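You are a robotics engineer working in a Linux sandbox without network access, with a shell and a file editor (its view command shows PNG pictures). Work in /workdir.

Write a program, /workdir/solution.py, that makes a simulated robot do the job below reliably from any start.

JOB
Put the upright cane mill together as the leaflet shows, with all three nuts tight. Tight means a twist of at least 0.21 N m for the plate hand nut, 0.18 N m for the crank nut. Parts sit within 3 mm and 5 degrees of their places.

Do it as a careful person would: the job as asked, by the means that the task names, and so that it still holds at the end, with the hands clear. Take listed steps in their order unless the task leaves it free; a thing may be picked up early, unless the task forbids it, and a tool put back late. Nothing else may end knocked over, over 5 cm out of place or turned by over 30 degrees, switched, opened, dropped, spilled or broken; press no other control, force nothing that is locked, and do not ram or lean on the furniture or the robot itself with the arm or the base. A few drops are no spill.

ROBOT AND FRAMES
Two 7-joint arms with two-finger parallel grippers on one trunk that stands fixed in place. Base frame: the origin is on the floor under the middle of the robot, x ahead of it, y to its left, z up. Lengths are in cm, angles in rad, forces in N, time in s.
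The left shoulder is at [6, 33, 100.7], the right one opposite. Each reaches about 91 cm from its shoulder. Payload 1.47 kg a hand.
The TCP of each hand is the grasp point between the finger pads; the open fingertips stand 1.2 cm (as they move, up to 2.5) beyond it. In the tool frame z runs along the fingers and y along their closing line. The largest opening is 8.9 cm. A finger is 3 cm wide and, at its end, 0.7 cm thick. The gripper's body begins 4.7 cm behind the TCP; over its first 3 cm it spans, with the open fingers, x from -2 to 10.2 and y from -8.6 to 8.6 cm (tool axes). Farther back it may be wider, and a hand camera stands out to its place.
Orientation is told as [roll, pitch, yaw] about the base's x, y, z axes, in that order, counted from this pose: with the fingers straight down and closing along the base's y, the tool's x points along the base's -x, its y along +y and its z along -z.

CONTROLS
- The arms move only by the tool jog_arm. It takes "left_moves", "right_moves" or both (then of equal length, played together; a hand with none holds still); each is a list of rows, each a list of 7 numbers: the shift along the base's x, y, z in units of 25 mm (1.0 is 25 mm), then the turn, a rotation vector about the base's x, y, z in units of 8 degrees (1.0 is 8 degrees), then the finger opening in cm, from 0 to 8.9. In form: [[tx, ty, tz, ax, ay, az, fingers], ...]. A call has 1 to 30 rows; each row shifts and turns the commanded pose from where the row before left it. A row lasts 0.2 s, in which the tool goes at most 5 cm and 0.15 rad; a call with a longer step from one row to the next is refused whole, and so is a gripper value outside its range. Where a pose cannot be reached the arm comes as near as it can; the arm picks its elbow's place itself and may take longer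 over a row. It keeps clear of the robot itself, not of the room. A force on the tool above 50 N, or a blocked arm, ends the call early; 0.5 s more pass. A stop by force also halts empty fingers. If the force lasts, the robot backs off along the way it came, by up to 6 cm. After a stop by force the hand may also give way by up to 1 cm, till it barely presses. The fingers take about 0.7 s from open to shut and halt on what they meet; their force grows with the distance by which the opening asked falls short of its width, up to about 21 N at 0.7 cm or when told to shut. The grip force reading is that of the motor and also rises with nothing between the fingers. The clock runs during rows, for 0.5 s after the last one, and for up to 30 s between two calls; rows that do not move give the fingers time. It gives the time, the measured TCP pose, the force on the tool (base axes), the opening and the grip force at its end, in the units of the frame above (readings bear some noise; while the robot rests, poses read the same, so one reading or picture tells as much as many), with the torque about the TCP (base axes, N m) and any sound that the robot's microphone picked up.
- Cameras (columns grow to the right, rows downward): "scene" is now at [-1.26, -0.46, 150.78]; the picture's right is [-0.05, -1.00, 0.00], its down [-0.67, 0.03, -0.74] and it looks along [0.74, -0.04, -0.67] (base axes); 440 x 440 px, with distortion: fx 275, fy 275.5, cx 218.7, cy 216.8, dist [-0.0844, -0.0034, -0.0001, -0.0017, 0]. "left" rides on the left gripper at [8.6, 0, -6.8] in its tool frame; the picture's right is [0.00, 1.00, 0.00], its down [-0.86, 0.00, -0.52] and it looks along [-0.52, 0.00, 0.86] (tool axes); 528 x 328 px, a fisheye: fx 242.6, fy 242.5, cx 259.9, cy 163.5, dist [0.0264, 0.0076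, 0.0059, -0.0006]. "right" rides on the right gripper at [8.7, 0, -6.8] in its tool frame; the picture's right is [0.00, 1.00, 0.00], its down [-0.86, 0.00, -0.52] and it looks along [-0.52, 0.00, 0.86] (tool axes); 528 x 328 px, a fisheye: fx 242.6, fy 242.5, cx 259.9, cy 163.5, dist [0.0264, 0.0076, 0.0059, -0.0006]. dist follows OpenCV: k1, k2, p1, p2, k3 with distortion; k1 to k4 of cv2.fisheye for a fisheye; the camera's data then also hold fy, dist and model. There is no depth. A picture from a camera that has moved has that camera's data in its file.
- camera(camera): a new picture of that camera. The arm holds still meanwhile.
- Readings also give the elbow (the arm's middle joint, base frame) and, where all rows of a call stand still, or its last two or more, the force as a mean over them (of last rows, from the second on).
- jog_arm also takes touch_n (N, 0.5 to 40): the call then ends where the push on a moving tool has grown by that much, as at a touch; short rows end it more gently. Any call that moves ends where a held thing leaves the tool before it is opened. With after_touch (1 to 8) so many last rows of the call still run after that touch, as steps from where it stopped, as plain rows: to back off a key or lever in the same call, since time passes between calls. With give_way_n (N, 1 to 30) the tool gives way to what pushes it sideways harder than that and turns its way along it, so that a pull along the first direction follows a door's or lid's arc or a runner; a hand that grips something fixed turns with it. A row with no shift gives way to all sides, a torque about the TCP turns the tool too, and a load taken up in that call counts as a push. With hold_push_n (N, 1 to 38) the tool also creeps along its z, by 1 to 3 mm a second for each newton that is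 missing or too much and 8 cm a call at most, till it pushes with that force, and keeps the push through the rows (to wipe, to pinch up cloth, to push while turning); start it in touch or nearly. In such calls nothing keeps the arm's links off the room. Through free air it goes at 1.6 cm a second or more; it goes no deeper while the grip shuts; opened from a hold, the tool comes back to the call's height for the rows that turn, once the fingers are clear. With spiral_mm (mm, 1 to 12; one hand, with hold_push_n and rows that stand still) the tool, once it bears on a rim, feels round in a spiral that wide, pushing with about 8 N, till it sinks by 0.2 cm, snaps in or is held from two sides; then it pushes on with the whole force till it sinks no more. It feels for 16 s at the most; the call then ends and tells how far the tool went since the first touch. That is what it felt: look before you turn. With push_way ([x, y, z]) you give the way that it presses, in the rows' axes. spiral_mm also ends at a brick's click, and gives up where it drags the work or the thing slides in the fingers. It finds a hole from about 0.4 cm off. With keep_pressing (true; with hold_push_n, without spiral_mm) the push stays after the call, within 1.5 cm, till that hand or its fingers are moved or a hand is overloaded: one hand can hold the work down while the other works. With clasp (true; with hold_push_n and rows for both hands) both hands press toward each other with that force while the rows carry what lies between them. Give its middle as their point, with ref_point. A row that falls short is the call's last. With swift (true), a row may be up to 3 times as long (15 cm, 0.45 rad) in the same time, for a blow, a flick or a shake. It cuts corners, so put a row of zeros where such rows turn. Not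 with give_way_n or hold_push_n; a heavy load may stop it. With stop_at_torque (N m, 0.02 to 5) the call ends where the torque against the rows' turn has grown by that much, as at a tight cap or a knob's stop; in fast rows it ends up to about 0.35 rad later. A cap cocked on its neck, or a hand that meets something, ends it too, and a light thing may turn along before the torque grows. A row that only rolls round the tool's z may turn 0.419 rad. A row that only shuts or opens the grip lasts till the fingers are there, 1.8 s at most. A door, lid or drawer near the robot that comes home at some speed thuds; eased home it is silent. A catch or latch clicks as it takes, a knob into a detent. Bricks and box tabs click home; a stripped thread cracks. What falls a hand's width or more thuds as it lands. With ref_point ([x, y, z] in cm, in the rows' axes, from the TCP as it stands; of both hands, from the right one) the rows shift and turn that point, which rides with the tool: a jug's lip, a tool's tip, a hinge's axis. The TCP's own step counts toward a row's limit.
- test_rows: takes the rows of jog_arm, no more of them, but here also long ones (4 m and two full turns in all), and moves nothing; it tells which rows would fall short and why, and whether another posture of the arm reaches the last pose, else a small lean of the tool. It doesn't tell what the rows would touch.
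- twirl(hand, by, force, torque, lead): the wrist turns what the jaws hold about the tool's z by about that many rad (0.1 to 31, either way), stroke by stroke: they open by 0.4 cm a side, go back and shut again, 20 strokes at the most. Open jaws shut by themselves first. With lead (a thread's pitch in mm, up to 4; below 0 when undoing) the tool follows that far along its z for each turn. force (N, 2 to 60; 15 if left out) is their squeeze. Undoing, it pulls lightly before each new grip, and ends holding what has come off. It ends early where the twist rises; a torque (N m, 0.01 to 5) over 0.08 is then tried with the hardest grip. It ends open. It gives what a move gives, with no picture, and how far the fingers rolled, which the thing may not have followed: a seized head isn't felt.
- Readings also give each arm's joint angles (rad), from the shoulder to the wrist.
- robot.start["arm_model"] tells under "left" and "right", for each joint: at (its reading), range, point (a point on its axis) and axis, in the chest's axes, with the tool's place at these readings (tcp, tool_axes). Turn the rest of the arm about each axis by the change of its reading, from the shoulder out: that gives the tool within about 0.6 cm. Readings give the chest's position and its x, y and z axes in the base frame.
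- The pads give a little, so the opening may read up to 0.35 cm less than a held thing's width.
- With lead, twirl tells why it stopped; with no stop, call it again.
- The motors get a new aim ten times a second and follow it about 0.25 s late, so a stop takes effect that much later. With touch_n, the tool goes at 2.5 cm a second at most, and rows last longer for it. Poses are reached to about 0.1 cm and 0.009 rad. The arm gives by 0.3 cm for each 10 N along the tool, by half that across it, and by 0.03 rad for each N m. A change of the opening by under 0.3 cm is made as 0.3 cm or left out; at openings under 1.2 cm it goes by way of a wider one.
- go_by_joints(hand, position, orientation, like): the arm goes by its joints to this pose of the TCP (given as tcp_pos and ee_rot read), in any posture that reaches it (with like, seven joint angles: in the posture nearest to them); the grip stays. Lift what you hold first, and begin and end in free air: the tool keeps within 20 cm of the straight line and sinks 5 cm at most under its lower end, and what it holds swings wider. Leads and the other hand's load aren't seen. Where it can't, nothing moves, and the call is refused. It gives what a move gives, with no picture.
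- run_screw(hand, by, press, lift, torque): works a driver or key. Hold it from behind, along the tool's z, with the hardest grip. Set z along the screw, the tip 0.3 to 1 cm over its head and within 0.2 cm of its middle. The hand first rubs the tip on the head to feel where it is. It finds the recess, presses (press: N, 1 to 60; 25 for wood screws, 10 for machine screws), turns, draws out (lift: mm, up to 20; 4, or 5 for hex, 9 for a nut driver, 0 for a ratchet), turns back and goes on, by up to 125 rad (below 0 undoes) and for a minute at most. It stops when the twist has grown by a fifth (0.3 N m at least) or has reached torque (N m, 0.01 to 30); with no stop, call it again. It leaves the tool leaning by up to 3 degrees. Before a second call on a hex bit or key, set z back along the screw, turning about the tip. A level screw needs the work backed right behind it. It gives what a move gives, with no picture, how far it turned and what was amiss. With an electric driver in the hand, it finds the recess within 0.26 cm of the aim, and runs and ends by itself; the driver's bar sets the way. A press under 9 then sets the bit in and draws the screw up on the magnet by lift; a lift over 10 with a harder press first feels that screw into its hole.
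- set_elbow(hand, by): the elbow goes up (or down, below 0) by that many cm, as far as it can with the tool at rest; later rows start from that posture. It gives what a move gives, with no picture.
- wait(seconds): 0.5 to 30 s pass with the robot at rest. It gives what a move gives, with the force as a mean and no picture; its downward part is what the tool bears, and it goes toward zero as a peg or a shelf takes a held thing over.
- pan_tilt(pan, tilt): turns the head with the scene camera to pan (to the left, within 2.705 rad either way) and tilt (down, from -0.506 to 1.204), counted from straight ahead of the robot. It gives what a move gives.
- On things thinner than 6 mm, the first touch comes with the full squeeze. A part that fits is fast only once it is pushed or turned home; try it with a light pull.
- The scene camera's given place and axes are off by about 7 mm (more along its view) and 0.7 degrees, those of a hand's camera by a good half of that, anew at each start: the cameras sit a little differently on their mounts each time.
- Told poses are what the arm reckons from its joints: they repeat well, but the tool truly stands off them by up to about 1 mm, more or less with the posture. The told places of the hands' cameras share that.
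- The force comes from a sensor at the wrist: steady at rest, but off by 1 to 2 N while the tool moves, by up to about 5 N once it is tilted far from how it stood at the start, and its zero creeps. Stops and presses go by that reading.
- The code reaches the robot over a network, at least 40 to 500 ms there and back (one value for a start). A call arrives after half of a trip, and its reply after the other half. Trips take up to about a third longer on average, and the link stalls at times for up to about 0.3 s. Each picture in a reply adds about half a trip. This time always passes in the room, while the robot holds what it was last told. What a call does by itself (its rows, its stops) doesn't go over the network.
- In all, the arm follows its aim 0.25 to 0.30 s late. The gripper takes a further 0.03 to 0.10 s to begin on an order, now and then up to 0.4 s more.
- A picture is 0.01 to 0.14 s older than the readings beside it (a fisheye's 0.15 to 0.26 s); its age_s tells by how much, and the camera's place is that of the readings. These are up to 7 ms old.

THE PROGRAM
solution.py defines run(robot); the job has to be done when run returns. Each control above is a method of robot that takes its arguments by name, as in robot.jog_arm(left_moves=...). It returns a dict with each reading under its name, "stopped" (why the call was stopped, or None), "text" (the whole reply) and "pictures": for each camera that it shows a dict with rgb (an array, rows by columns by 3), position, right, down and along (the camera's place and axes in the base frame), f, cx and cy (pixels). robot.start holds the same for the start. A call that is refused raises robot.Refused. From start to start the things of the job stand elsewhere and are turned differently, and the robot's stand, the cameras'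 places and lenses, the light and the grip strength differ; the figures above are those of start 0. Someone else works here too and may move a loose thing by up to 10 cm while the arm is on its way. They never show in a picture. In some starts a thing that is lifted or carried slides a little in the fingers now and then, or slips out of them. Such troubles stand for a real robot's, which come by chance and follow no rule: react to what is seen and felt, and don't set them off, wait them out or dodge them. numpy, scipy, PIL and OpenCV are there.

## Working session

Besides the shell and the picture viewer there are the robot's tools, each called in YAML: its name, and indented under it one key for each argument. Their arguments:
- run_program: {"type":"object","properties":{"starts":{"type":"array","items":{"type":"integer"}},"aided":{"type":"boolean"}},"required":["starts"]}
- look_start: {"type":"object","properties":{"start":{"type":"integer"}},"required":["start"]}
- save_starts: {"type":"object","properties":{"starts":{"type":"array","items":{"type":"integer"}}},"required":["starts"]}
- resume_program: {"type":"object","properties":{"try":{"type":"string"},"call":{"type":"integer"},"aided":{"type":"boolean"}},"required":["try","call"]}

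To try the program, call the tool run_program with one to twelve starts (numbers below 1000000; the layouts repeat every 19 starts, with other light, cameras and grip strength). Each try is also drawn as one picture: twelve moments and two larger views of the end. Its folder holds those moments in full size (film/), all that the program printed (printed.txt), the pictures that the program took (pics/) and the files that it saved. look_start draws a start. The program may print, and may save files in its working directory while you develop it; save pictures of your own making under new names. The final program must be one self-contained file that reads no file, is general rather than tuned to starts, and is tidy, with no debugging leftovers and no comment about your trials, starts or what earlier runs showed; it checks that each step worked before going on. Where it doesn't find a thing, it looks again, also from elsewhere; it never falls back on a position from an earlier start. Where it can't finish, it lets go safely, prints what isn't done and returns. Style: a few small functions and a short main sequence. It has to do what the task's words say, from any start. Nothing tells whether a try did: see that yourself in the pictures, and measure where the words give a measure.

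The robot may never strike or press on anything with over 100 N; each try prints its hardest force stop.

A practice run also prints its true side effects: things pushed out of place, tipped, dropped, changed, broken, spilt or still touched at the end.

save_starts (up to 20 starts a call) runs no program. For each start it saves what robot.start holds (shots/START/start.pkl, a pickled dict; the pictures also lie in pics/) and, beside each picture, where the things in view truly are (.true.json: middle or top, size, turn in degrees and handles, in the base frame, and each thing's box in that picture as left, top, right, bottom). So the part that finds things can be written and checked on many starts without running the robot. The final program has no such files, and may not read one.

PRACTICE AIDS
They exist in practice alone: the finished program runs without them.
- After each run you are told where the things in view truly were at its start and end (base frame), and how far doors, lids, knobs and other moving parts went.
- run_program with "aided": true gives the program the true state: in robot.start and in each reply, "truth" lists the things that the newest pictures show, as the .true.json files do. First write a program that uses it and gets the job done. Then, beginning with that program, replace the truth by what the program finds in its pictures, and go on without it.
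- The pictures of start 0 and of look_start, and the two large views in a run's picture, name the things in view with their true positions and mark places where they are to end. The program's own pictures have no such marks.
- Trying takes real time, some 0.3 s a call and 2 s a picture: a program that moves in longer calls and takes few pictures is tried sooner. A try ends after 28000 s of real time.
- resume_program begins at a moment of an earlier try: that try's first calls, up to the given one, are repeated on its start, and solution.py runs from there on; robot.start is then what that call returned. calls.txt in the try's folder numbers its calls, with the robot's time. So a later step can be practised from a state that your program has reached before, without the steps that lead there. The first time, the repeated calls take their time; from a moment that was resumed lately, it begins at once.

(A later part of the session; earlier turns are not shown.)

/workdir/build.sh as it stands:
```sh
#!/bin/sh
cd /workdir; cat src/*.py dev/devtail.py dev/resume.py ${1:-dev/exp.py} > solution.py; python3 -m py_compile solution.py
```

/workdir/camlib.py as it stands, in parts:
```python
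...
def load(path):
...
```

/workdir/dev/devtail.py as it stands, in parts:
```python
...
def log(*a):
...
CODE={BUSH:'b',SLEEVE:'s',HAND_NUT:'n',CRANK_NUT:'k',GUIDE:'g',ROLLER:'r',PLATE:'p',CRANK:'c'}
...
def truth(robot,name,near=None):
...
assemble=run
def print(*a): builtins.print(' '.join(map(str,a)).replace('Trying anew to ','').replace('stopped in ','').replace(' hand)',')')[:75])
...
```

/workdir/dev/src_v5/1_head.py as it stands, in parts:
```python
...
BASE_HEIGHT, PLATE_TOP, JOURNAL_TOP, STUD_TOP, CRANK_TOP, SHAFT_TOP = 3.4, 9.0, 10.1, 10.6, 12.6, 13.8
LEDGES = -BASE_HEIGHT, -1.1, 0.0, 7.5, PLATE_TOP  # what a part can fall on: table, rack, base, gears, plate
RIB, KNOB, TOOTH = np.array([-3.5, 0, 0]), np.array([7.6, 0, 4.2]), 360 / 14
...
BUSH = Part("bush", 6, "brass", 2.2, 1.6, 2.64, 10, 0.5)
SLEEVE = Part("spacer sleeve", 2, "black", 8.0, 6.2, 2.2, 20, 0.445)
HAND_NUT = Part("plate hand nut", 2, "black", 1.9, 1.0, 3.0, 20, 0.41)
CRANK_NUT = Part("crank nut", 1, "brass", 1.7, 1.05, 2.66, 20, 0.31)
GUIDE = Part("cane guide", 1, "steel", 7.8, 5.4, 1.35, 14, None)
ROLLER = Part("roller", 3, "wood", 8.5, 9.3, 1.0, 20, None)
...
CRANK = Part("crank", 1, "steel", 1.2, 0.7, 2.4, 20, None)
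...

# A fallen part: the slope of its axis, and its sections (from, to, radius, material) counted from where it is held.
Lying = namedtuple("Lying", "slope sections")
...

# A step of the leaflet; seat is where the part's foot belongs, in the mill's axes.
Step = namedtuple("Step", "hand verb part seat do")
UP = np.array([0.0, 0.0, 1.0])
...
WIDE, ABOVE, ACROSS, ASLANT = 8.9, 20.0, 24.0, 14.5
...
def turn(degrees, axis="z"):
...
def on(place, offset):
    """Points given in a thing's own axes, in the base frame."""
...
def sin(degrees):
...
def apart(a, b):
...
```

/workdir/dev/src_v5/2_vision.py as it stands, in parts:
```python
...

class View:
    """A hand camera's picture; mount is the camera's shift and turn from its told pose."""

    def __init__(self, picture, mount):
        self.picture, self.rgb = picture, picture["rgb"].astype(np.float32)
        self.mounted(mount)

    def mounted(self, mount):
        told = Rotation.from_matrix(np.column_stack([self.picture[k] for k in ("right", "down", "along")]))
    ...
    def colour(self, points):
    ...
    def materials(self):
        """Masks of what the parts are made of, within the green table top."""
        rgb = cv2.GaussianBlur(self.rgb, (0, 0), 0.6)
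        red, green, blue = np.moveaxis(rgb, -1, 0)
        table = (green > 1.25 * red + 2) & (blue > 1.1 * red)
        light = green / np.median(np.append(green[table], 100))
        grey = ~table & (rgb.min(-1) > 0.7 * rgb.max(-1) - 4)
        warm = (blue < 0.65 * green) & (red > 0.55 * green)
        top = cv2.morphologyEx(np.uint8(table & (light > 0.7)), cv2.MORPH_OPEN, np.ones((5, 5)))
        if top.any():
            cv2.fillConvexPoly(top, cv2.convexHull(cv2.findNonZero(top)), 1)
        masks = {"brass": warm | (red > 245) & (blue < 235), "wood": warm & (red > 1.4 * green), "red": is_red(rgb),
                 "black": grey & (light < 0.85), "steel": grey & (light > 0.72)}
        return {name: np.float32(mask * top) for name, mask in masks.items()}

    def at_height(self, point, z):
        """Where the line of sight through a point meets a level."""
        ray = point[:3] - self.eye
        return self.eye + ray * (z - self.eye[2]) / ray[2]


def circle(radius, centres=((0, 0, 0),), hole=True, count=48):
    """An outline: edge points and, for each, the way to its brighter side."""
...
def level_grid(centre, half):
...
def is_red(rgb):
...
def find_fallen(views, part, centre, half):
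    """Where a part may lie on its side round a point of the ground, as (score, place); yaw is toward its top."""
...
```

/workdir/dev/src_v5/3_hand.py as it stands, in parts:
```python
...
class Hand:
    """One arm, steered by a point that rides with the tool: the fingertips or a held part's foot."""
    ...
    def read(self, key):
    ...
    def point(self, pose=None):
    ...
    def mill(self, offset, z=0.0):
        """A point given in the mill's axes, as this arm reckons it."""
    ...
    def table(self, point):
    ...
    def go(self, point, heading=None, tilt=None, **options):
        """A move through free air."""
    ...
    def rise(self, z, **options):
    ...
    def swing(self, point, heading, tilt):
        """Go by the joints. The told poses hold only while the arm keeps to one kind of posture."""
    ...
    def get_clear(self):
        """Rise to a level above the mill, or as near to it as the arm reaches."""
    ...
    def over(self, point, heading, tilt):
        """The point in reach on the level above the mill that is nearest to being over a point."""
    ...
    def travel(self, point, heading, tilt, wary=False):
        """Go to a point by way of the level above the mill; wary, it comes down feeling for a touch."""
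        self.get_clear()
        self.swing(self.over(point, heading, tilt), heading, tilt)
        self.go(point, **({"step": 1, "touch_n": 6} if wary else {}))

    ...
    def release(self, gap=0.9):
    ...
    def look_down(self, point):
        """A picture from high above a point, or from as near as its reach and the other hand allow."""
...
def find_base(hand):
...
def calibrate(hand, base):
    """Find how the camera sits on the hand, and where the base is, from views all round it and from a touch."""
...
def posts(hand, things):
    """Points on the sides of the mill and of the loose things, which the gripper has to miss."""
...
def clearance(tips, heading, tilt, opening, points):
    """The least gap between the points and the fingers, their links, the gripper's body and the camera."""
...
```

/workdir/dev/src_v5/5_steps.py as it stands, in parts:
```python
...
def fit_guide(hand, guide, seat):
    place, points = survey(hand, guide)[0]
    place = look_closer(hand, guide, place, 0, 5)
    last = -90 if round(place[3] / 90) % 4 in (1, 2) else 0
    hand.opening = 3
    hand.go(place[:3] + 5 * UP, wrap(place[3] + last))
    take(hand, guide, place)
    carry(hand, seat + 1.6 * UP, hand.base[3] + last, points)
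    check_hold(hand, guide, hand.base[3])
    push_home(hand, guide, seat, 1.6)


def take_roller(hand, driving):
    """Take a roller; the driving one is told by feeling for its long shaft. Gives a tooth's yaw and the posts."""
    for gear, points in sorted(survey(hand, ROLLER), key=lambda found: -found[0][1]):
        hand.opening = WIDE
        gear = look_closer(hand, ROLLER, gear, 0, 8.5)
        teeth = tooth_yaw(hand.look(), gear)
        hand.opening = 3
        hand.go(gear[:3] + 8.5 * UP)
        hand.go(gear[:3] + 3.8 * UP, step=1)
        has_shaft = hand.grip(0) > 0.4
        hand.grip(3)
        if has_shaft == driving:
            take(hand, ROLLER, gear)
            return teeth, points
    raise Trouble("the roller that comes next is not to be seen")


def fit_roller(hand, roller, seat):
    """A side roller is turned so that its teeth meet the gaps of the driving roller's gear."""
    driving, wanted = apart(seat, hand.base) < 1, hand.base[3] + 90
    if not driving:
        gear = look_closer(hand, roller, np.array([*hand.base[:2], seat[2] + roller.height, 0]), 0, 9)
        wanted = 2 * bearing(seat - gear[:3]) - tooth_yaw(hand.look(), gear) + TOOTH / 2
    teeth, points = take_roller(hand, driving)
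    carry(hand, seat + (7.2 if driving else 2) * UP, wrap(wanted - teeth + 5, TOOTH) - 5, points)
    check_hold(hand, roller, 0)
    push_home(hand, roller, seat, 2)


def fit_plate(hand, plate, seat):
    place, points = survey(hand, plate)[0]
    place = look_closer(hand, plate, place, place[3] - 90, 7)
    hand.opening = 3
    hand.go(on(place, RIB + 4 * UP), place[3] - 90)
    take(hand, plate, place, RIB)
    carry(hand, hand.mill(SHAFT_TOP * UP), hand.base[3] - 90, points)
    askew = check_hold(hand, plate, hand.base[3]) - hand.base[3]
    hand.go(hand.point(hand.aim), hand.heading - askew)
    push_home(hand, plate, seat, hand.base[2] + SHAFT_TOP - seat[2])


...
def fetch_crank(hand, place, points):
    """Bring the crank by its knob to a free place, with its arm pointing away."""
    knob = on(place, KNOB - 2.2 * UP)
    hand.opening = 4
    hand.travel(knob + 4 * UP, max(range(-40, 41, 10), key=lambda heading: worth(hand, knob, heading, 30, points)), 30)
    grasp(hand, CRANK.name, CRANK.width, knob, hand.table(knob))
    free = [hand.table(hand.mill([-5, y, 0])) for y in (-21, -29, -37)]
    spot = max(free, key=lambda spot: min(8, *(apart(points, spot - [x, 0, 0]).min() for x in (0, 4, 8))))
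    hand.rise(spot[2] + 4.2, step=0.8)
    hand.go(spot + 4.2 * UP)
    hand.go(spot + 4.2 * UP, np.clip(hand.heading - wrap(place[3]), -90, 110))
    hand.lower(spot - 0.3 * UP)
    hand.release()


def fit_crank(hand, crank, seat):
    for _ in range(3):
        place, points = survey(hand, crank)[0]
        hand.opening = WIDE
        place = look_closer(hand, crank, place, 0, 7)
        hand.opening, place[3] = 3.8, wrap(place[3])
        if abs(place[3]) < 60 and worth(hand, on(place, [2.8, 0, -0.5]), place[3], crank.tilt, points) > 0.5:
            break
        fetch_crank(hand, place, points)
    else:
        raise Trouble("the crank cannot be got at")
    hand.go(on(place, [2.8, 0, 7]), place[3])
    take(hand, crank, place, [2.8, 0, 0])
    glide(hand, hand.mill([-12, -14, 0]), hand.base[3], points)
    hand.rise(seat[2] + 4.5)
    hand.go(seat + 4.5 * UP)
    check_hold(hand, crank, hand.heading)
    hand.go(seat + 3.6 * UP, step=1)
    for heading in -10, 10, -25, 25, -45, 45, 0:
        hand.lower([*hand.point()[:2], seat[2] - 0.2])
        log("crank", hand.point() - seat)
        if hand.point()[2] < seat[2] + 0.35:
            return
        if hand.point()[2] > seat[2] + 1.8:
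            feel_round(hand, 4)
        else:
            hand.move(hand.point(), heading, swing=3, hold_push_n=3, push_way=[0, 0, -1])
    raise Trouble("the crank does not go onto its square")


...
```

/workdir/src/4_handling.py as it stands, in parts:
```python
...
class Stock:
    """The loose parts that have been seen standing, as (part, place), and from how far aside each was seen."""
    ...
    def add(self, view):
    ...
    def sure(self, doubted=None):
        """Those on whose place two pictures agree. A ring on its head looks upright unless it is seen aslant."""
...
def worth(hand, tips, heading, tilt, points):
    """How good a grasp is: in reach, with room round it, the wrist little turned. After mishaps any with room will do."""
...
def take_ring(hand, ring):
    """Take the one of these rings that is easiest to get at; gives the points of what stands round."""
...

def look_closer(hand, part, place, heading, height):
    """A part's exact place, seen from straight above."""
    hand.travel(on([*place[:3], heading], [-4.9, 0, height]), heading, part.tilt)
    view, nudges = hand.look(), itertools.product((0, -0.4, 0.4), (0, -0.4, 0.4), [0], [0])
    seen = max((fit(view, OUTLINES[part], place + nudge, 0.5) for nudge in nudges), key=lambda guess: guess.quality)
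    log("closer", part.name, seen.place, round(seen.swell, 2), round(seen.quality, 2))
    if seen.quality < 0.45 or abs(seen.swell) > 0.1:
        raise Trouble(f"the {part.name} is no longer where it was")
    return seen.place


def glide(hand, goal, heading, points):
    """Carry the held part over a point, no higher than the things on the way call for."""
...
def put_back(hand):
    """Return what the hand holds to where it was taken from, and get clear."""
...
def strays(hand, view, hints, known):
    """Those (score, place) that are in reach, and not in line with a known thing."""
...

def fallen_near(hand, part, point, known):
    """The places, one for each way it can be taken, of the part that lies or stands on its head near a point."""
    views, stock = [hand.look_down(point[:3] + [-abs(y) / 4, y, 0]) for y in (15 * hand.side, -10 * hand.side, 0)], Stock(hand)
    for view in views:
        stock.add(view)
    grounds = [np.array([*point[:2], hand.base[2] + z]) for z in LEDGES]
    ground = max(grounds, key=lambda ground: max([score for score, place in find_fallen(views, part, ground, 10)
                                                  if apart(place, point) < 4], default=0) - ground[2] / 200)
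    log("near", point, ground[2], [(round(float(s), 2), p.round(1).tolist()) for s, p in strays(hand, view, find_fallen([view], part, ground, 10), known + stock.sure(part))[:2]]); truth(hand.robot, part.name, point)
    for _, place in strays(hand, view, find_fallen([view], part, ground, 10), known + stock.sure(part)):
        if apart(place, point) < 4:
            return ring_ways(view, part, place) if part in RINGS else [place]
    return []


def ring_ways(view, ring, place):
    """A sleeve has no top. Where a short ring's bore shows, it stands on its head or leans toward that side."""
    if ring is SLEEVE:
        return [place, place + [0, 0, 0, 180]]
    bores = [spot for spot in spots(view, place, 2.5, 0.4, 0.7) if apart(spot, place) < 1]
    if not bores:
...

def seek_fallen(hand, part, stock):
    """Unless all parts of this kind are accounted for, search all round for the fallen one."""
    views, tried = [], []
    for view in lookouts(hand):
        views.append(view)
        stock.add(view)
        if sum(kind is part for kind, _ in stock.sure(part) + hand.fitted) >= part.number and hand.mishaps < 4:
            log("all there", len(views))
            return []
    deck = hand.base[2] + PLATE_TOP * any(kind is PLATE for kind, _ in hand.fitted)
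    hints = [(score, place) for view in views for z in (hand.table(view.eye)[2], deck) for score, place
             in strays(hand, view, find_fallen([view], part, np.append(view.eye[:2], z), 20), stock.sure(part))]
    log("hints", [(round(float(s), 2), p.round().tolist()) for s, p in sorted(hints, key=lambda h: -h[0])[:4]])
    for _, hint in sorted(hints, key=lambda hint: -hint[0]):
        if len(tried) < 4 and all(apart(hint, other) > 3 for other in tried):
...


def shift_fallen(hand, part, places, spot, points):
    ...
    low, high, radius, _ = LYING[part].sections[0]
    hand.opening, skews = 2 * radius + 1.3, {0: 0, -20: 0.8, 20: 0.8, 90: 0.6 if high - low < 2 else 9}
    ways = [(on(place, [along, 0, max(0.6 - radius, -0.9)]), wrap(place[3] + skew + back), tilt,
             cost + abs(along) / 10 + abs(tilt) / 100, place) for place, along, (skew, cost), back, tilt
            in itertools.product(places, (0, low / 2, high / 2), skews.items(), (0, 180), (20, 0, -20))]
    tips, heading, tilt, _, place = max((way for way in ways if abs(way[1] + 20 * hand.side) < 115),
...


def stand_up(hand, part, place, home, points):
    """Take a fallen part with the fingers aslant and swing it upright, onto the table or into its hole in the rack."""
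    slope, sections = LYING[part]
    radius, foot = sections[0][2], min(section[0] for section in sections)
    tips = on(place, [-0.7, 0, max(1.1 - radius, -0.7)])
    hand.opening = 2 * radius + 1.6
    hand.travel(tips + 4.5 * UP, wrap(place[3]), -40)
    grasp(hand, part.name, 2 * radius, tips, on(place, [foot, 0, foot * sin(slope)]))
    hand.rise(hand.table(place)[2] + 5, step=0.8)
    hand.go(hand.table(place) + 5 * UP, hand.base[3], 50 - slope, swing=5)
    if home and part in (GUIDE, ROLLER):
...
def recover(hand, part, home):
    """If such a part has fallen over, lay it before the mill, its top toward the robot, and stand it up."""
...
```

```bash
cd /workdir && python3 - <<'EOF'
import re
def sub(f,a,b):
    s=open(f).read();assert s.count(a)==1,(f,a,s.count(a));open(f,'w').write(s.replace(a,b))
H,V,A,G,S=[f'src/{n}.py' for n in('1_head','2_vision','3_hand','4_handling','5_steps')]
s=open(H).read()
a=s.index('# A fallen part:');b=s.index('# A step of the leaflet')
open(H,'w').write(s[:a]+'''# A fallen part: the slopes its axis can rest at, and its sections (from, to, radius, material) from where it is held.
Lying = namedtuple("Lying", "slopes sections")
LYING = {BUSH: Lying((0, 21, -90, 90), [(-0.5, 0.5, 1.32, "brass"), (-1.7, -0.5, 0.9, "brass")]),
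         HAND_NUT: Lying((0, 45, -90, 90), [(-0.6, 0.6, 1.5, "black"), (-1.3, -0.6, 0.75, "black")]),
         CRANK_NUT: Lying((0, 45, -90, 90), [(-0.55, 0.55, 1.32, "brass"), (-1.15, -0.55, 0.65, "brass")]),
         SLEEVE: Lying((0,), [(-4, 4, 1.1, "black")]),
         GUIDE: Lying((0,), [(-3.4, 2.8, 0.72, "steel"), (-5, -3.4, 0.45, "steel")]),
         CRANK: Lying((0,), [(-1.9, 1.9, 1.1, "wood"), (-3.4, -2.2, 1.1, "steel")]),
         ROLLER: Lying((4,), [(-3.1, 2.9, 2.2, "wood"), (2.9, 3.7, 2.4, "steel"), (3.7, 6.2, 0.4, "steel"),
                              (-4.9, -3.1, 0.4, "steel")])}

'''+s[b:])
sub(V,'''    def at_height(self, point, z):''','''    def cut_out(self, grid):
        """What stands out from the table and the red castings on a level grid, with blurred edges cut halfway."""
        rgb = self.colour(grid)
        teal = blur(rgb[..., 2] - rgb[..., 0], 1)
        around = cv2.morphologyEx(blur(teal, 2), cv2.MORPH_CLOSE, np.ones((49, 49)))
        rough = np.float32((teal < 0.4 * around.clip(20)) & ~is_red(blur(rgb, 1)))
        inside, outside = cv2.erode(rough, np.ones((5, 5))), cv2.erode(1 - rough, np.ones((3, 3)))
        unlike = [np.linalg.norm(rgb - blur(rgb * side[..., None], 2) / (blur(side, 2)[..., None] + 1e-9), axis=2)
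                  for side in (inside, outside)]
        return np.maximum(inside, (1 - outside) * (unlike[0] < unlike[1]))

    def at_height(self, point, z):''')
s=open(V).read()
s=re.sub(r'cv2.GaussianBlur\(([\w.]+), \(0, 0\), ([^)]*)\)',r'blur(\1, \2)',s)
s=s.replace('class View:','''def blur(image, width):
    return cv2.GaussianBlur(image, (0, 0), width)


class View:''')
s=s.rstrip('\n')+'''


def outlines_at_rest(ring):
    """For each way in which a ring can rest: its yaw, its slope and the rims of its sections, over the ground."""
    slopes, sections = LYING[ring]
    rims = np.array([circle(radius, [low * UP, high * UP], count=16)[0] for low, high, radius, _ in sections])
    for slope in slopes:
        for yaw in range(0, 360, 360 if abs(slope) == 90 else 6):
            posed = rims @ (turn(yaw) @ turn(90 - slope, "y")).T
            yield yaw, slope, posed - posed[..., 2].min() * UP


def resting(views, ring, place):
    """How a short ring rests near a place, told by its outline from several sides: [x, y, z, yaw, slope]."""
    grid, found = level_grid(place, 4.5), []
    masks, level = [2 * view.cut_out(grid) - 1 for view in views], LYING[ring].sections[0][2] * UP
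    for yaw, slope, rims in outlines_at_rest(ring):
        score = -1e4 * (apart(grid, place) > 1.7)
        for view, mask in zip(views, masks):
            sight, shape = view.eye - place[:3], np.zeros((61, 61), np.float32)
            for rim in rims - (rims - level)[..., 2:] * sight / sight[2]:
                cv2.fillConvexPoly(shape, cv2.convexHull(np.int32(160 * (rim[:, [1, 0]] + 3), order="C")), 1, shift=4)
            score += cv2.filter2D(mask, -1, shape)
        found.append((score.max(), [*grid.reshape(-1, 3)[score.argmax()], yaw, slope]))
    log("resting", [(round(s / 1800, 2), p[3:]) for s, p in sorted({p[4]: (float(s), p) for s, p in sorted(found)}.values())[::-1]])
    return np.array(max(found)[1])


'''
open(V,'w').write(s)
s=open(G).read()
a=s.index('def fallen_near');b=s.index('def seek_fallen')
open(G,'w').write(s[:a]+'''def fallen_near(hand, part, point, known):
    """The part that lies or stands on its head near a point, as a place and slope for each way it can be taken."""
    views = [hand.look_down(point[:3] + [-abs(y) / 4, y, 0]) for y in (15 * hand.side, -10 * hand.side, 0)]
    stock, short = Stock(hand), len(LYING[part].slopes) > 1
    for view in views:
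        stock.add(view)
    grounds = [np.array([*point[:2], hand.base[2] + z]) for z in LEDGES]
    ground = max(grounds, key=lambda ground: max([score for score, place in find_fallen(views, part, ground, 10)
                                                  if apart(place, point) < 4], default=0) - ground[2] / 200)
    found = strays(hand, view, find_fallen(views if short else [view], part, ground, 10), known + stock.sure(part))
    log("near", point, ground[2], [(round(float(s), 2), p.round(1).tolist()) for s, p in found[:2]]); truth(hand.robot, part.name, point)
    for place in [place for _, place in found if apart(place, point) < 4]:
        place = resting(views, part, place) if short else np.append(place, LYING[part].slopes)
        if place[4] < 90:
            alike = 20 if place[4] < 0 else 180 if part is SLEEVE else 360
            return [place + [0, 0, 0, yaw, 0] for yaw in range(0, 360, alike)]
    return []


'''+s[b:])
sub(G,'''(0, low / 2, high / 2), skews''','''(0, -shove, shove), skews''')
sub(G,'''    hand.opening, skews = 2 * radius + 1.3, {0: 0, -20: 0.8, 20: 0.8, 90: 0.6 if high - low < 2 else 9}
''','''    hand.opening, shove = 2 * radius + 1.3, max(1.1, high / 2)
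    skews = {0: 0, -20: 0.8, 20: 0.8, 90: 0.6 if high - low < 2 else 9}
''')
sub(G,'abs(along) / 10 +','abs(along) / shove / 4 +')
sub(G,'''    slope, sections = LYING[part]
    radius, foot = sections[0][2], min(section[0] for section in sections)
    tips = on(place, [-0.7, 0, max(1.1 - radius, -0.7)])
''','''    slope, sections = place[4], LYING[part].sections
    radius, foot = sections[0][2], min(section[0] for section in sections)
    tips = on(place, [-1 if slope < 0 else max(-0.7, foot + 1), 0, max(1.1 - radius, -0.7)])
''')
sub(G,'''on(place, [foot, 0, foot * sin(slope)]))''','''on(place, [foot * sin(90 - slope), 0, foot * sin(slope)]), slack=0.7)''')
sub(G,'''hand.base[3], 50 - slope, swing=5)''','''hand.base[3], 50 - max(0, slope), swing=5)''')
# look_closer keeps clear
sub(G,'''def look_closer(hand, part, place, heading, height):
    """A part's exact place, seen from straight above."""
    hand.travel(on([*place[:3], heading], [-4.9, 0, height]), heading, part.tilt)
''','''def look_closer(hand, part, place, heading, height, points):
    """A part's exact place, seen from straight above: from a height, or from higher up where things are in the way."""
    hand.opening, tips = WIDE, on([*place[:3], heading], [-4.9, 0, height])
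    while clearance(tips, heading, part.tilt, WIDE, points) < 1.5:
        tips += UP
    hand.travel(tips, heading, part.tilt)
''')
sub(A,'''        """Go to a point by way of the level above the mill; wary, it comes down feeling for a touch."""
        self.get_clear()
        self.swing(self.over(point, heading, tilt), heading, tilt)
''','''        """Go to a point by way of the level above the mill. Wary, or after a mishap, it comes down feeling its way."""
        self.get_clear()
        self.swing(self.over(point, heading, tilt), heading, tilt)
        wary = wary or self.mishaps and point[2] < self.base[2] + SHAFT_TOP
''')
sub(S,'look_closer(hand, guide, place, 0, 5)','look_closer(hand, guide, place, 0, 5, points)')
sub(S,'''        hand.opening = WIDE
        gear = look_closer(hand, ROLLER, gear, 0, 8.5)''','''        gear = look_closer(hand, ROLLER, gear, 0, 8.5, points)''')
sub(S,'roller.height, 0]), 0, 9)','roller.height, 0]), 0, 9, posts(hand, []))')
sub(S,'''place[3] - 90, 7)
    hand.opening = 3
    hand.go(''','''place[3] - 90, 7, points)
    hand.opening = 3
    hand.go(''')
sub(S,'''        hand.opening = WIDE
        place = look_closer(hand, crank, place, 0, 7)''','''        place = look_closer(hand, crank, place, 0, 7, points)''')
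EOF
tail -c 50 src/2_vision.py | xxd | tail -2; head -3 src/3_hand.py; grep -n "grasp roller" -B3 runs/033_start29/log.txt | grep -oE "w[0-9.]+ g2[0-9.]+"; grep -m1 -B3 -A4 "closer cane" runs/033_start29/log.txt | cut -c1-150
```

```text
# ---------------------------------------------------------------- moving

class Hand:
w0.99 g27.2
w0.99 g26.9
w0.99 g26.8
w4.44 g27.2
w4.44 g26.6
w0.97 g27.2
  #147 go_ l t261.6 [65.5 14.22 99.71] [0.002 0.243 -3.138] F[0.1 0.1 0.2] T[-0.02 0.02 -0.01] w8.84 g0.0  q [0.358, 0.333, -0.033, 1.595, -0.079, 0.9
  #148 jog l t264.2 [65.34 14.1 89.76] [0.002 0.243 -3.14] F[0.2 0.1 0.5] T[-0.01 0.06 -0.01] w8.84 g0.0 
  #149 camera left
closer cane guide [71.01 14.15 82.42 -0.59] -0.0 1.0
  #150 jog l t266.3 [70.42 14.17 89.81] [0.002 0.243 3.135] F[0.3 0.1 -0.1] T[-0.02 0.04 -0.01] w3.04 g0.0 
  #151 jog l t270.3 [70.38 14.11 82.44] [0.002 0.243 3.135] F[0.4 0.0 0.1] T[0.0 0.07 0.0] w3.04 g0.1 {'touch_n': 6}
  #152 jog l t271.7 [70.38 14.11 82.45] [0.002 0.242 3.126] F[0.4 0.1 0.3] T[0.0 0.08 -0.01] w1.32 g26.7 
grasp cane guide [71.01 14.15 74.62] -0.5881755153149584 [-1.27 -0.01  7.75]bash: xxd: command not found
```

```bash
cd /workdir && python3 - <<'EOF'
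def sub(f,a,b):
    s=open(f).read();assert s.count(a)==1,(f,a,s.count(a));open(f,'w').write(s.replace(a,b))
S='src/5_steps.py'
sub(S,"hand.go(on(place, RIB + 4 * UP), place[3] - 90)","hand.travel(on(place, RIB + 4 * UP), place[3] - 90, plate.tilt, wary=True)")
sub(S,"hand.go(on(place, [2.8, 0, 7]), place[3])","hand.travel(on(place, [2.8, 0, 7]), place[3], crank.tilt)")
sub(S,"worth(hand, knob, heading, 30, points)), 30)","worth(hand, knob, heading, 30, points)), 30, wary=True)")
EOF
tail -3 src/2_vision.py | cat -A | cut -c1-50; for s in 37 40 50 55 56 59; do python3 -c "
import json;print($s,json.load(open('runs/033_start$s/pics/000_scene.json'))['f'] if 'f' in json.load(open('runs/033_start$s/pics/000_scene.json')) else json.load(open('runs/033_start$s/pics/000_scene.json')))"; done
cat > dev/t35.py <<'EOF'
exec(open('/workdir/dev/t30.py').read())
import pickle
last=None
for k,c in enumerate(pickle.load(open('dev/keep/near033.pkl','rb'))):
    if c['truth'] and ('bush' in c['truth'][0] or 'nut' in c['truth'][0]):
        key=(c['run'],round(c['truth'][2]/8),c['truth'][3])
        if key==last: continue
        last=key;ring=BUSH if 'bush' in c['truth'][0] else HAND_NUT
        vs=[View(p,c['mount']) for p in c['pics']];p=np.array(c['truth'][1])
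        h=Hand(R,'right',[]);h.base=c['base'];it=iter(vs);h.look_down=lambda p:next(it)
        t=time.time();print(k,c['truth'][1:]);r=fallen_near(h,ring,p,[]);print(len(r),r[:1],round(time.time()-t,1))
EOF
python3 dev/t35.py | cut -c1-170
```

```text
    return np.array(max(found)[1])$
$
$
37 269.0
40 259.0
50 263.5
55 258.0
56 262.9
59 268.1
11 ((54.3, 0.9, 75.1), 130.0, 180)
near [54.3  0.9 75.1] 74.02539999999999 [(0.67, [53.7, 0.9, 75.3, 180.0]), (0.66, [54.8, 1.0, 75.3, 6.0])]Traceback (most recent call last):
  File "/workdir/dev/t35.py", line 11, in <module>
    t=time.time();print(k,c['truth'][1:]);r=fallen_near(h,ring,p,[]);print(len(r),r[:1],round(time.time()-t,1))
                                            ~~~~~~~~~~~^^^^^^^^^^^^^
  File "<string>", line 842, in fallen_near
  File "<string>", line 390, in resting
TypeError: function takes at most 1 argument (2 given)
```

```bash
cd /workdir && sed -i 's/np.int32(160 \* (rim\[:, \[1, 0\]\] + 3), order="C")/np.int32(160 * (rim[:, 1::-1] + 3))/' src/2_vision.py && python3 dev/t35.py | cut -c1-170
```

```text
11 ((54.3, 0.9, 75.1), 130.0, 180)
near [54.3  0.9 75.1] 74.02539999999999 [(0.67, [53.7, 0.9, 75.3, 180.0]), (0.66, [54.8, 1.0, 75.3, 6.0])]
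resting [(0.98, [0, -90]), (0.88, [270, 21]), (0.85, [0, 90]), (0.84, [282, 0])]
18 [array([ 54.2 ,   0.8 ,  75.35,   0.  , -90.  ])] 7.7
12 ((53.1, 2.2, 75.1), 152.0, 69)
near [53.1  2.2 75.1] 74.02539999999999 [(0.75, [52.8, 2.5, 75.3, 126.0])]
resting [(0.8, [18, 0]), (0.8, [18, 21]), (0.73, [0, -90]), (0.73, [0, 90])]
1 [array([53.6 ,  2.3 , 75.35, 18.  ,  0.  ])] 7.3
13 ((55.9, 1.5, 75.1), 57.0, 69)
near [55.9  1.5 75.1] 74.02539999999999 [(0.73, [55.4, 1.4, 75.3, 162.0]), (0.72, [56.3, 1.5, 75.3, 36.0])]
resting [(0.82, [282, 21]), (0.77, [276, 0]), (0.74, [0, -90]), (0.7, [0, 90])]
1 [array([ 55.9 ,   1.  ,  75.35, 282.  ,  21.  ])] 7.7
14 ((55.8, 1.0, 75.3), -20.0, 90)
near [55.8  1.  75.3] 74.02539999999999 [(0.74, [56.1, 0.8, 75.3, 6.0]), (0.72, [55.3, 1.1, 75.3, 138.0])]
resting [(0.81, [252, 0]), (0.75, [0, 90]), (0.74, [246, 21]), (0.66, [0, -90])]
1 [array([ 55.5 ,   0.3 ,  75.35, 252.  ,   0.  ])] 7.3
15 ((56.3, 0.9, 75.1), 17.0, 69)
near [56.3  0.9 75.1] 74.02539999999999 [(0.74, [56.6, 0.6, 75.3, 0.0])]
resting [(0.81, [246, 21]), (0.8, [240, 0]), (0.76, [0, -90]), (0.72, [0, 90])]
1 [array([ 56.1 ,   0.4 ,  75.35, 246.  ,  21.  ])] 7.1
16 ((55.8, 1.0, 75.3), 160.0, 90)
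near [55.8  1.  75.3] 74.02539999999999 [(0.72, [55.4, 1.1, 75.3, 186.0]), (0.71, [56.2, 0.8, 75.3, 324.0])]
resting [(0.81, [66, 0]), (0.76, [0, 90]), (0.69, [318, 21]), (0.61, [0, -90])]
1 [array([56.1 ,  1.5 , 75.35, 66.  ,  0.  ])] 7.0
27 ((56.0, 0.7, 75.3), -127.0, 90)
near [56.   0.7 75.3] 74.02539999999999 [(0.74, [55.4, 1.0, 75.3, 144.0])]
resting [(0.81, [144, 0]), (0.7, [0, 90]), (0.68, [24, 21]), (0.62, [0, -90])]
1 [array([ 55.5 ,   1.  ,  75.35, 144.  ,   0.  ])] 6.9
28 ((55.8, 0.8, 75.3), 123.0, 90)
near [55.8  0.8 75.3] 74.02539999999999 [(0.73, [56.3, 1.1, 75.3, 30.0])]
resting [(0.82, [36, 0]), (0.73, [0, 90]), (0.69, [258, 21]), (0.63, [0, -90])]
1 [array([56.3 ,  1.1 , 75.35, 36.  ,  0.  ])] 7.1
29 ((55.8, 0.7, 75.3), 103.0, 90)
near [55.8  0.7 75.3] 74.02539999999999 [(0.73, [56.5, 0.8, 75.3, 6.0])]
resting [(0.81, [12, 0]), (0.7, [6, 21]), (0.69, [0, 90]), (0.63, [0, -90])]
1 [array([56.4 ,  0.8 , 75.35, 12.  ,  0.  ])] 7.4
30 ((56.2, 1.0, 75.3), -100.0, 90)
near [56.2  1.  75.3] 74.02539999999999 [(0.75, [55.5, 1.0, 75.3, 174.0]), (0.7, [56.4, 1.3, 75.3, 60.0])]
resting [(0.79, [168, 0]), (0.65, [0, 90]), (0.64, [54, 21]), (0.61, [0, -90])]
1 [array([ 55.5 ,   1.1 ,  75.35, 168.  ,   0.  ])] 7.6
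31 ((56.1, 0.8, 75.1), -46.0, 69)
near [56.1  0.8 75.1] 74.02539999999999 [(0.76, [55.4, 0.7, 75.3, 174.0]), (0.76, [56.2, 1.1, 75.3, 54.0])]
resting [(0.83, [180, 21]), (0.82, [174, 0]), (0.77, [0, 90]), (0.75, [0, -90])]
1 [array([ 55.6 ,   0.7 ,  75.35, 180.  ,  21.  ])] 7.3
32 ((56.2, 0.9, 75.1), -65.0, 69)
near [56.2  0.9 75.1] 74.02539999999999 [(0.76, [56.3, 1.2, 75.3, 36.0]), (0.75, [55.5, 1.0, 75.3, 156.0])]
resting [(0.85, [156, 21]), (0.84, [156, 0]), (0.78, [0, -90]), (0.77, [0, 90])]
1 [array([ 55.6 ,   1.  ,  75.35, 156.  ,  21.  ])] 7.1
33 ((59.2, 4.8, 75.1), 166.0, 69)
near [59.2  4.8 75.1] 74.02539999999999 [(0.75, [59.5, 4.9, 75.3, 6.0]), (0.39, [68.1, 13.0, 75.3, 180.0])]
resting [(0.85, [126, 21]), (0.79, [120, 0]), (0.76, [0, -90]), (0.74, [0, 90])]
1 [array([ 58.8 ,   5.1 ,  75.35, 126.  ,  21.  ])] 7.7
34 ((61.8, 2.9, 75.1), -116.0, 69)
near [61.8  2.9 75.1] 74.02539999999999 [(0.76, [61.6, 2.4, 75.3, 234.0]), (0.76, [61.8, 3.3, 75.3, 108.0])]
resting [(0.99, [348, 21]), (0.88, [0, 90]), (0.88, [108, 0]), (0.83, [0, -90])]
1 [array([ 62.4 ,   2.7 ,  75.35, 348.  ,  21.  ])] 7.9
40 ((56.9, -25.4, 75.4), 14.0, 90)
near [ 56.9 -25.4  75.4] 74.0632 [(0.66, [57.1, -25.7, 75.6, 294.0])]
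resting [(0.9, [282, 0]), (0.65, [306, 45]), (0.6, [0, 90]), (0.56, [0, -90])]
1 [array([ 57.  , -25.7 ,  75.56, 282.  ,   0.  ])] 8.5
41 ((55.9, 1.0, 75.4), -110.0, 90)
near [55.9  1.  75.4] 74.0632 [(0.7, [55.6, 1.1, 75.6, 162.0]), (0.34, [63.6, -7.2, 75.6, 180.0])]
resting [(0.77, [162, 0]), (0.4, [348, 45]), (0.36, [0, 90]), (0.29, [0, -90])]
1 [array([ 55.6 ,   1.1 ,  75.56, 162.  ,   0.  ])] 8.2
42 ((54.8, 1.0, 74.9), 20.0, 0)
near [54.8  1.  74.9] 74.0632 [(0.35, [63.5, 0.7, 75.6, 174.0]), (0.35, [63.5, -9.0, 75.6, 180.0])]
0 [] 8.1
52 ((55.0, 2.3, 75.1), 129.0, 180)
near [55.   2.3 75.1] 73.9353 [(0.36, [54.4, 2.2, 75.3, 168.0]), (0.36, [55.5, 2.0, 75.3, 6.0])]
resting [(0.95, [0, -90]), (0.79, [270, 21]), (0.78, [0, 90]), (0.76, [288, 0])]
18 [array([ 55.  ,   2.2 ,  75.26,   0.  , -90.  ])] 8.1
```

```bash
cd /workdir && python3 - <<'EOF'
def sub(f,a,b):
    s=open(f).read();assert s.count(a)==1,(f,a,s.count(a));open(f,'w').write(s.replace(a,b))
H,V,A,G,S=[f'src/{n}.py' for n in('1_head','2_vision','3_hand','4_handling','5_steps')]
sub(V,'''        masks = {"brass": warm | (red > 245) & (blue < 235), "wood"''','''        glaring = (red > 245) & (blue < 235) | (light > 1.15) & (blue < 0.9 * red)
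        masks = {"brass": warm | glaring, "wood"''')
sub(V,'''told by its outline from several sides: [x, y, z, yaw, slope]."""''','''by its outline from several sides: (match, [x, y, z, yaw, slope])."""''')
sub(V,'''score = -1e4 * (apart(grid, place) > 1.7)''','''score = -9.0 * (apart(grid, place) > 1.7)''')
sub(V,'''score += cv2.filter2D(mask, -1, shape)''','''score += cv2.filter2D(mask, -1, shape) / (600 * len(views))''')
sub(V,'round(s / 1800, 2)','round(s, 2)')
sub(V,'return np.array(max(found)[1])','return max(found)')
sub(G,'''    for place in [place for _, place in found if apart(place, point) < 4]:
        place = resting(views, part, place) if short else np.append(place, LYING[part].slopes)
        if place[4] < 90:
            alike = 20 if place[4] < 0 else 180 if part is SLEEVE else 360
            return [place + [0, 0, 0, yaw, 0] for yaw in range(0, 360, alike)]
''','''    for place in [place for _, place in found if apart(place, point) < 4]:
        match, (*middle, yaw, slope) = resting(views, part, place) if short else (1, [*place, *LYING[part].slopes])
        if match > 0.55 and slope < 90:
            period = 20 if slope < 0 else 180 if part is SLEEVE else 360
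            return [np.array([*middle, yaw + more, slope]) for more in range(0, 360, period)]
''')
EOF
cat > dev/exp_stress.py <<'EOF'

def drop(hand,ring,rng):
    points=take_ring(hand,ring)
    for _ in range(50):
        goal=hand.table(hand.mill([rng.uniform(-16,-9),rng.uniform(-30,8),0]))
        if apart(points,goal).min()>3.2: break
    glide(hand,goal,rng.uniform(-40,60),points)
    hand.rise(goal[2]+rng.uniform(4,7))
    if clearance(hand.point()+UP,hand.heading,55,3,points)>1.5: hand.go(hand.point(),None,rng.uniform(25,65))
    hand.release(1.5)
def stress(robot):
    rng=np.random.default_rng(int(robot.start['pictures']['scene']['f']*10))
    left,right=Hand(robot,'left',[]),Hand(robot,'right',[])
    for hand in right,left: hand.swing([52,42*hand.side,100],0,31)
    calibrate(right,find_base(right));hand=right;out=[]
    for ring in [CRANK_NUT,HAND_NUT,BUSH]*3:
        try:
            hand.mishaps=0;log('STEP',ring.name,0,robot.n);drop(hand,ring,rng)
        except (Trouble,robot.Refused) as t:
            log('TROUBLE',t);out.append('['+str(t)[-22:]+']');put_back(hand)
        for m in range(1,5):
            try:
                hand.mishaps=m;log('STEP',ring.name,m,robot.n);put_back(hand);recover(hand,ring,None);break
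            except (Trouble,robot.Refused) as t: log('TROUBLE',t)
        out.append(CODE[ring]+str(m))
    print(*out)
def main(robot):
    if round(robot.start['pictures']['scene']['f'],1) in (269.0,259.0,263.5,258.0,262.9,268.1): assemble(robot)
    else: stress(robot)
EOF
./build.sh dev/exp_stress.py && python3 dev/t35.py | grep -A3 -E "^(52|41|42) " | cut -c1-170
```

```text
41 ((55.9, 1.0, 75.4), -110.0, 90)
near [55.9  1.  75.4] 74.0632 [(0.7, [55.6, 1.1, 75.6, 162.0]), (0.34, [63.6, -7.2, 75.6, 180.0])]
resting [(0.77, [162, 0]), (0.4, [348, 45]), (0.36, [0, 90]), (0.29, [0, -90])]
1 [array([ 55.6 ,   1.1 ,  75.56, 162.  ,   0.  ])] 6.7
42 ((54.8, 1.0, 74.9), 20.0, 0)
near [54.8  1.  74.9] 74.0632 [(0.35, [63.5, 0.7, 75.6, 174.0]), (0.35, [63.5, -9.0, 75.6, 180.0])]
0 [] 6.8
52 ((55.0, 2.3, 75.1), 129.0, 180)
near [55.   2.3 75.1] 73.9353 [(0.54, [55.1, 1.7, 75.3, 294.0])]
resting [(0.95, [0, -90]), (0.79, [270, 21]), (0.77, [0, 90]), (0.76, [288, 0])]
18 [array([ 55.  ,   2.2 ,  75.26,   0.  , -90.  ])] 7.3
```

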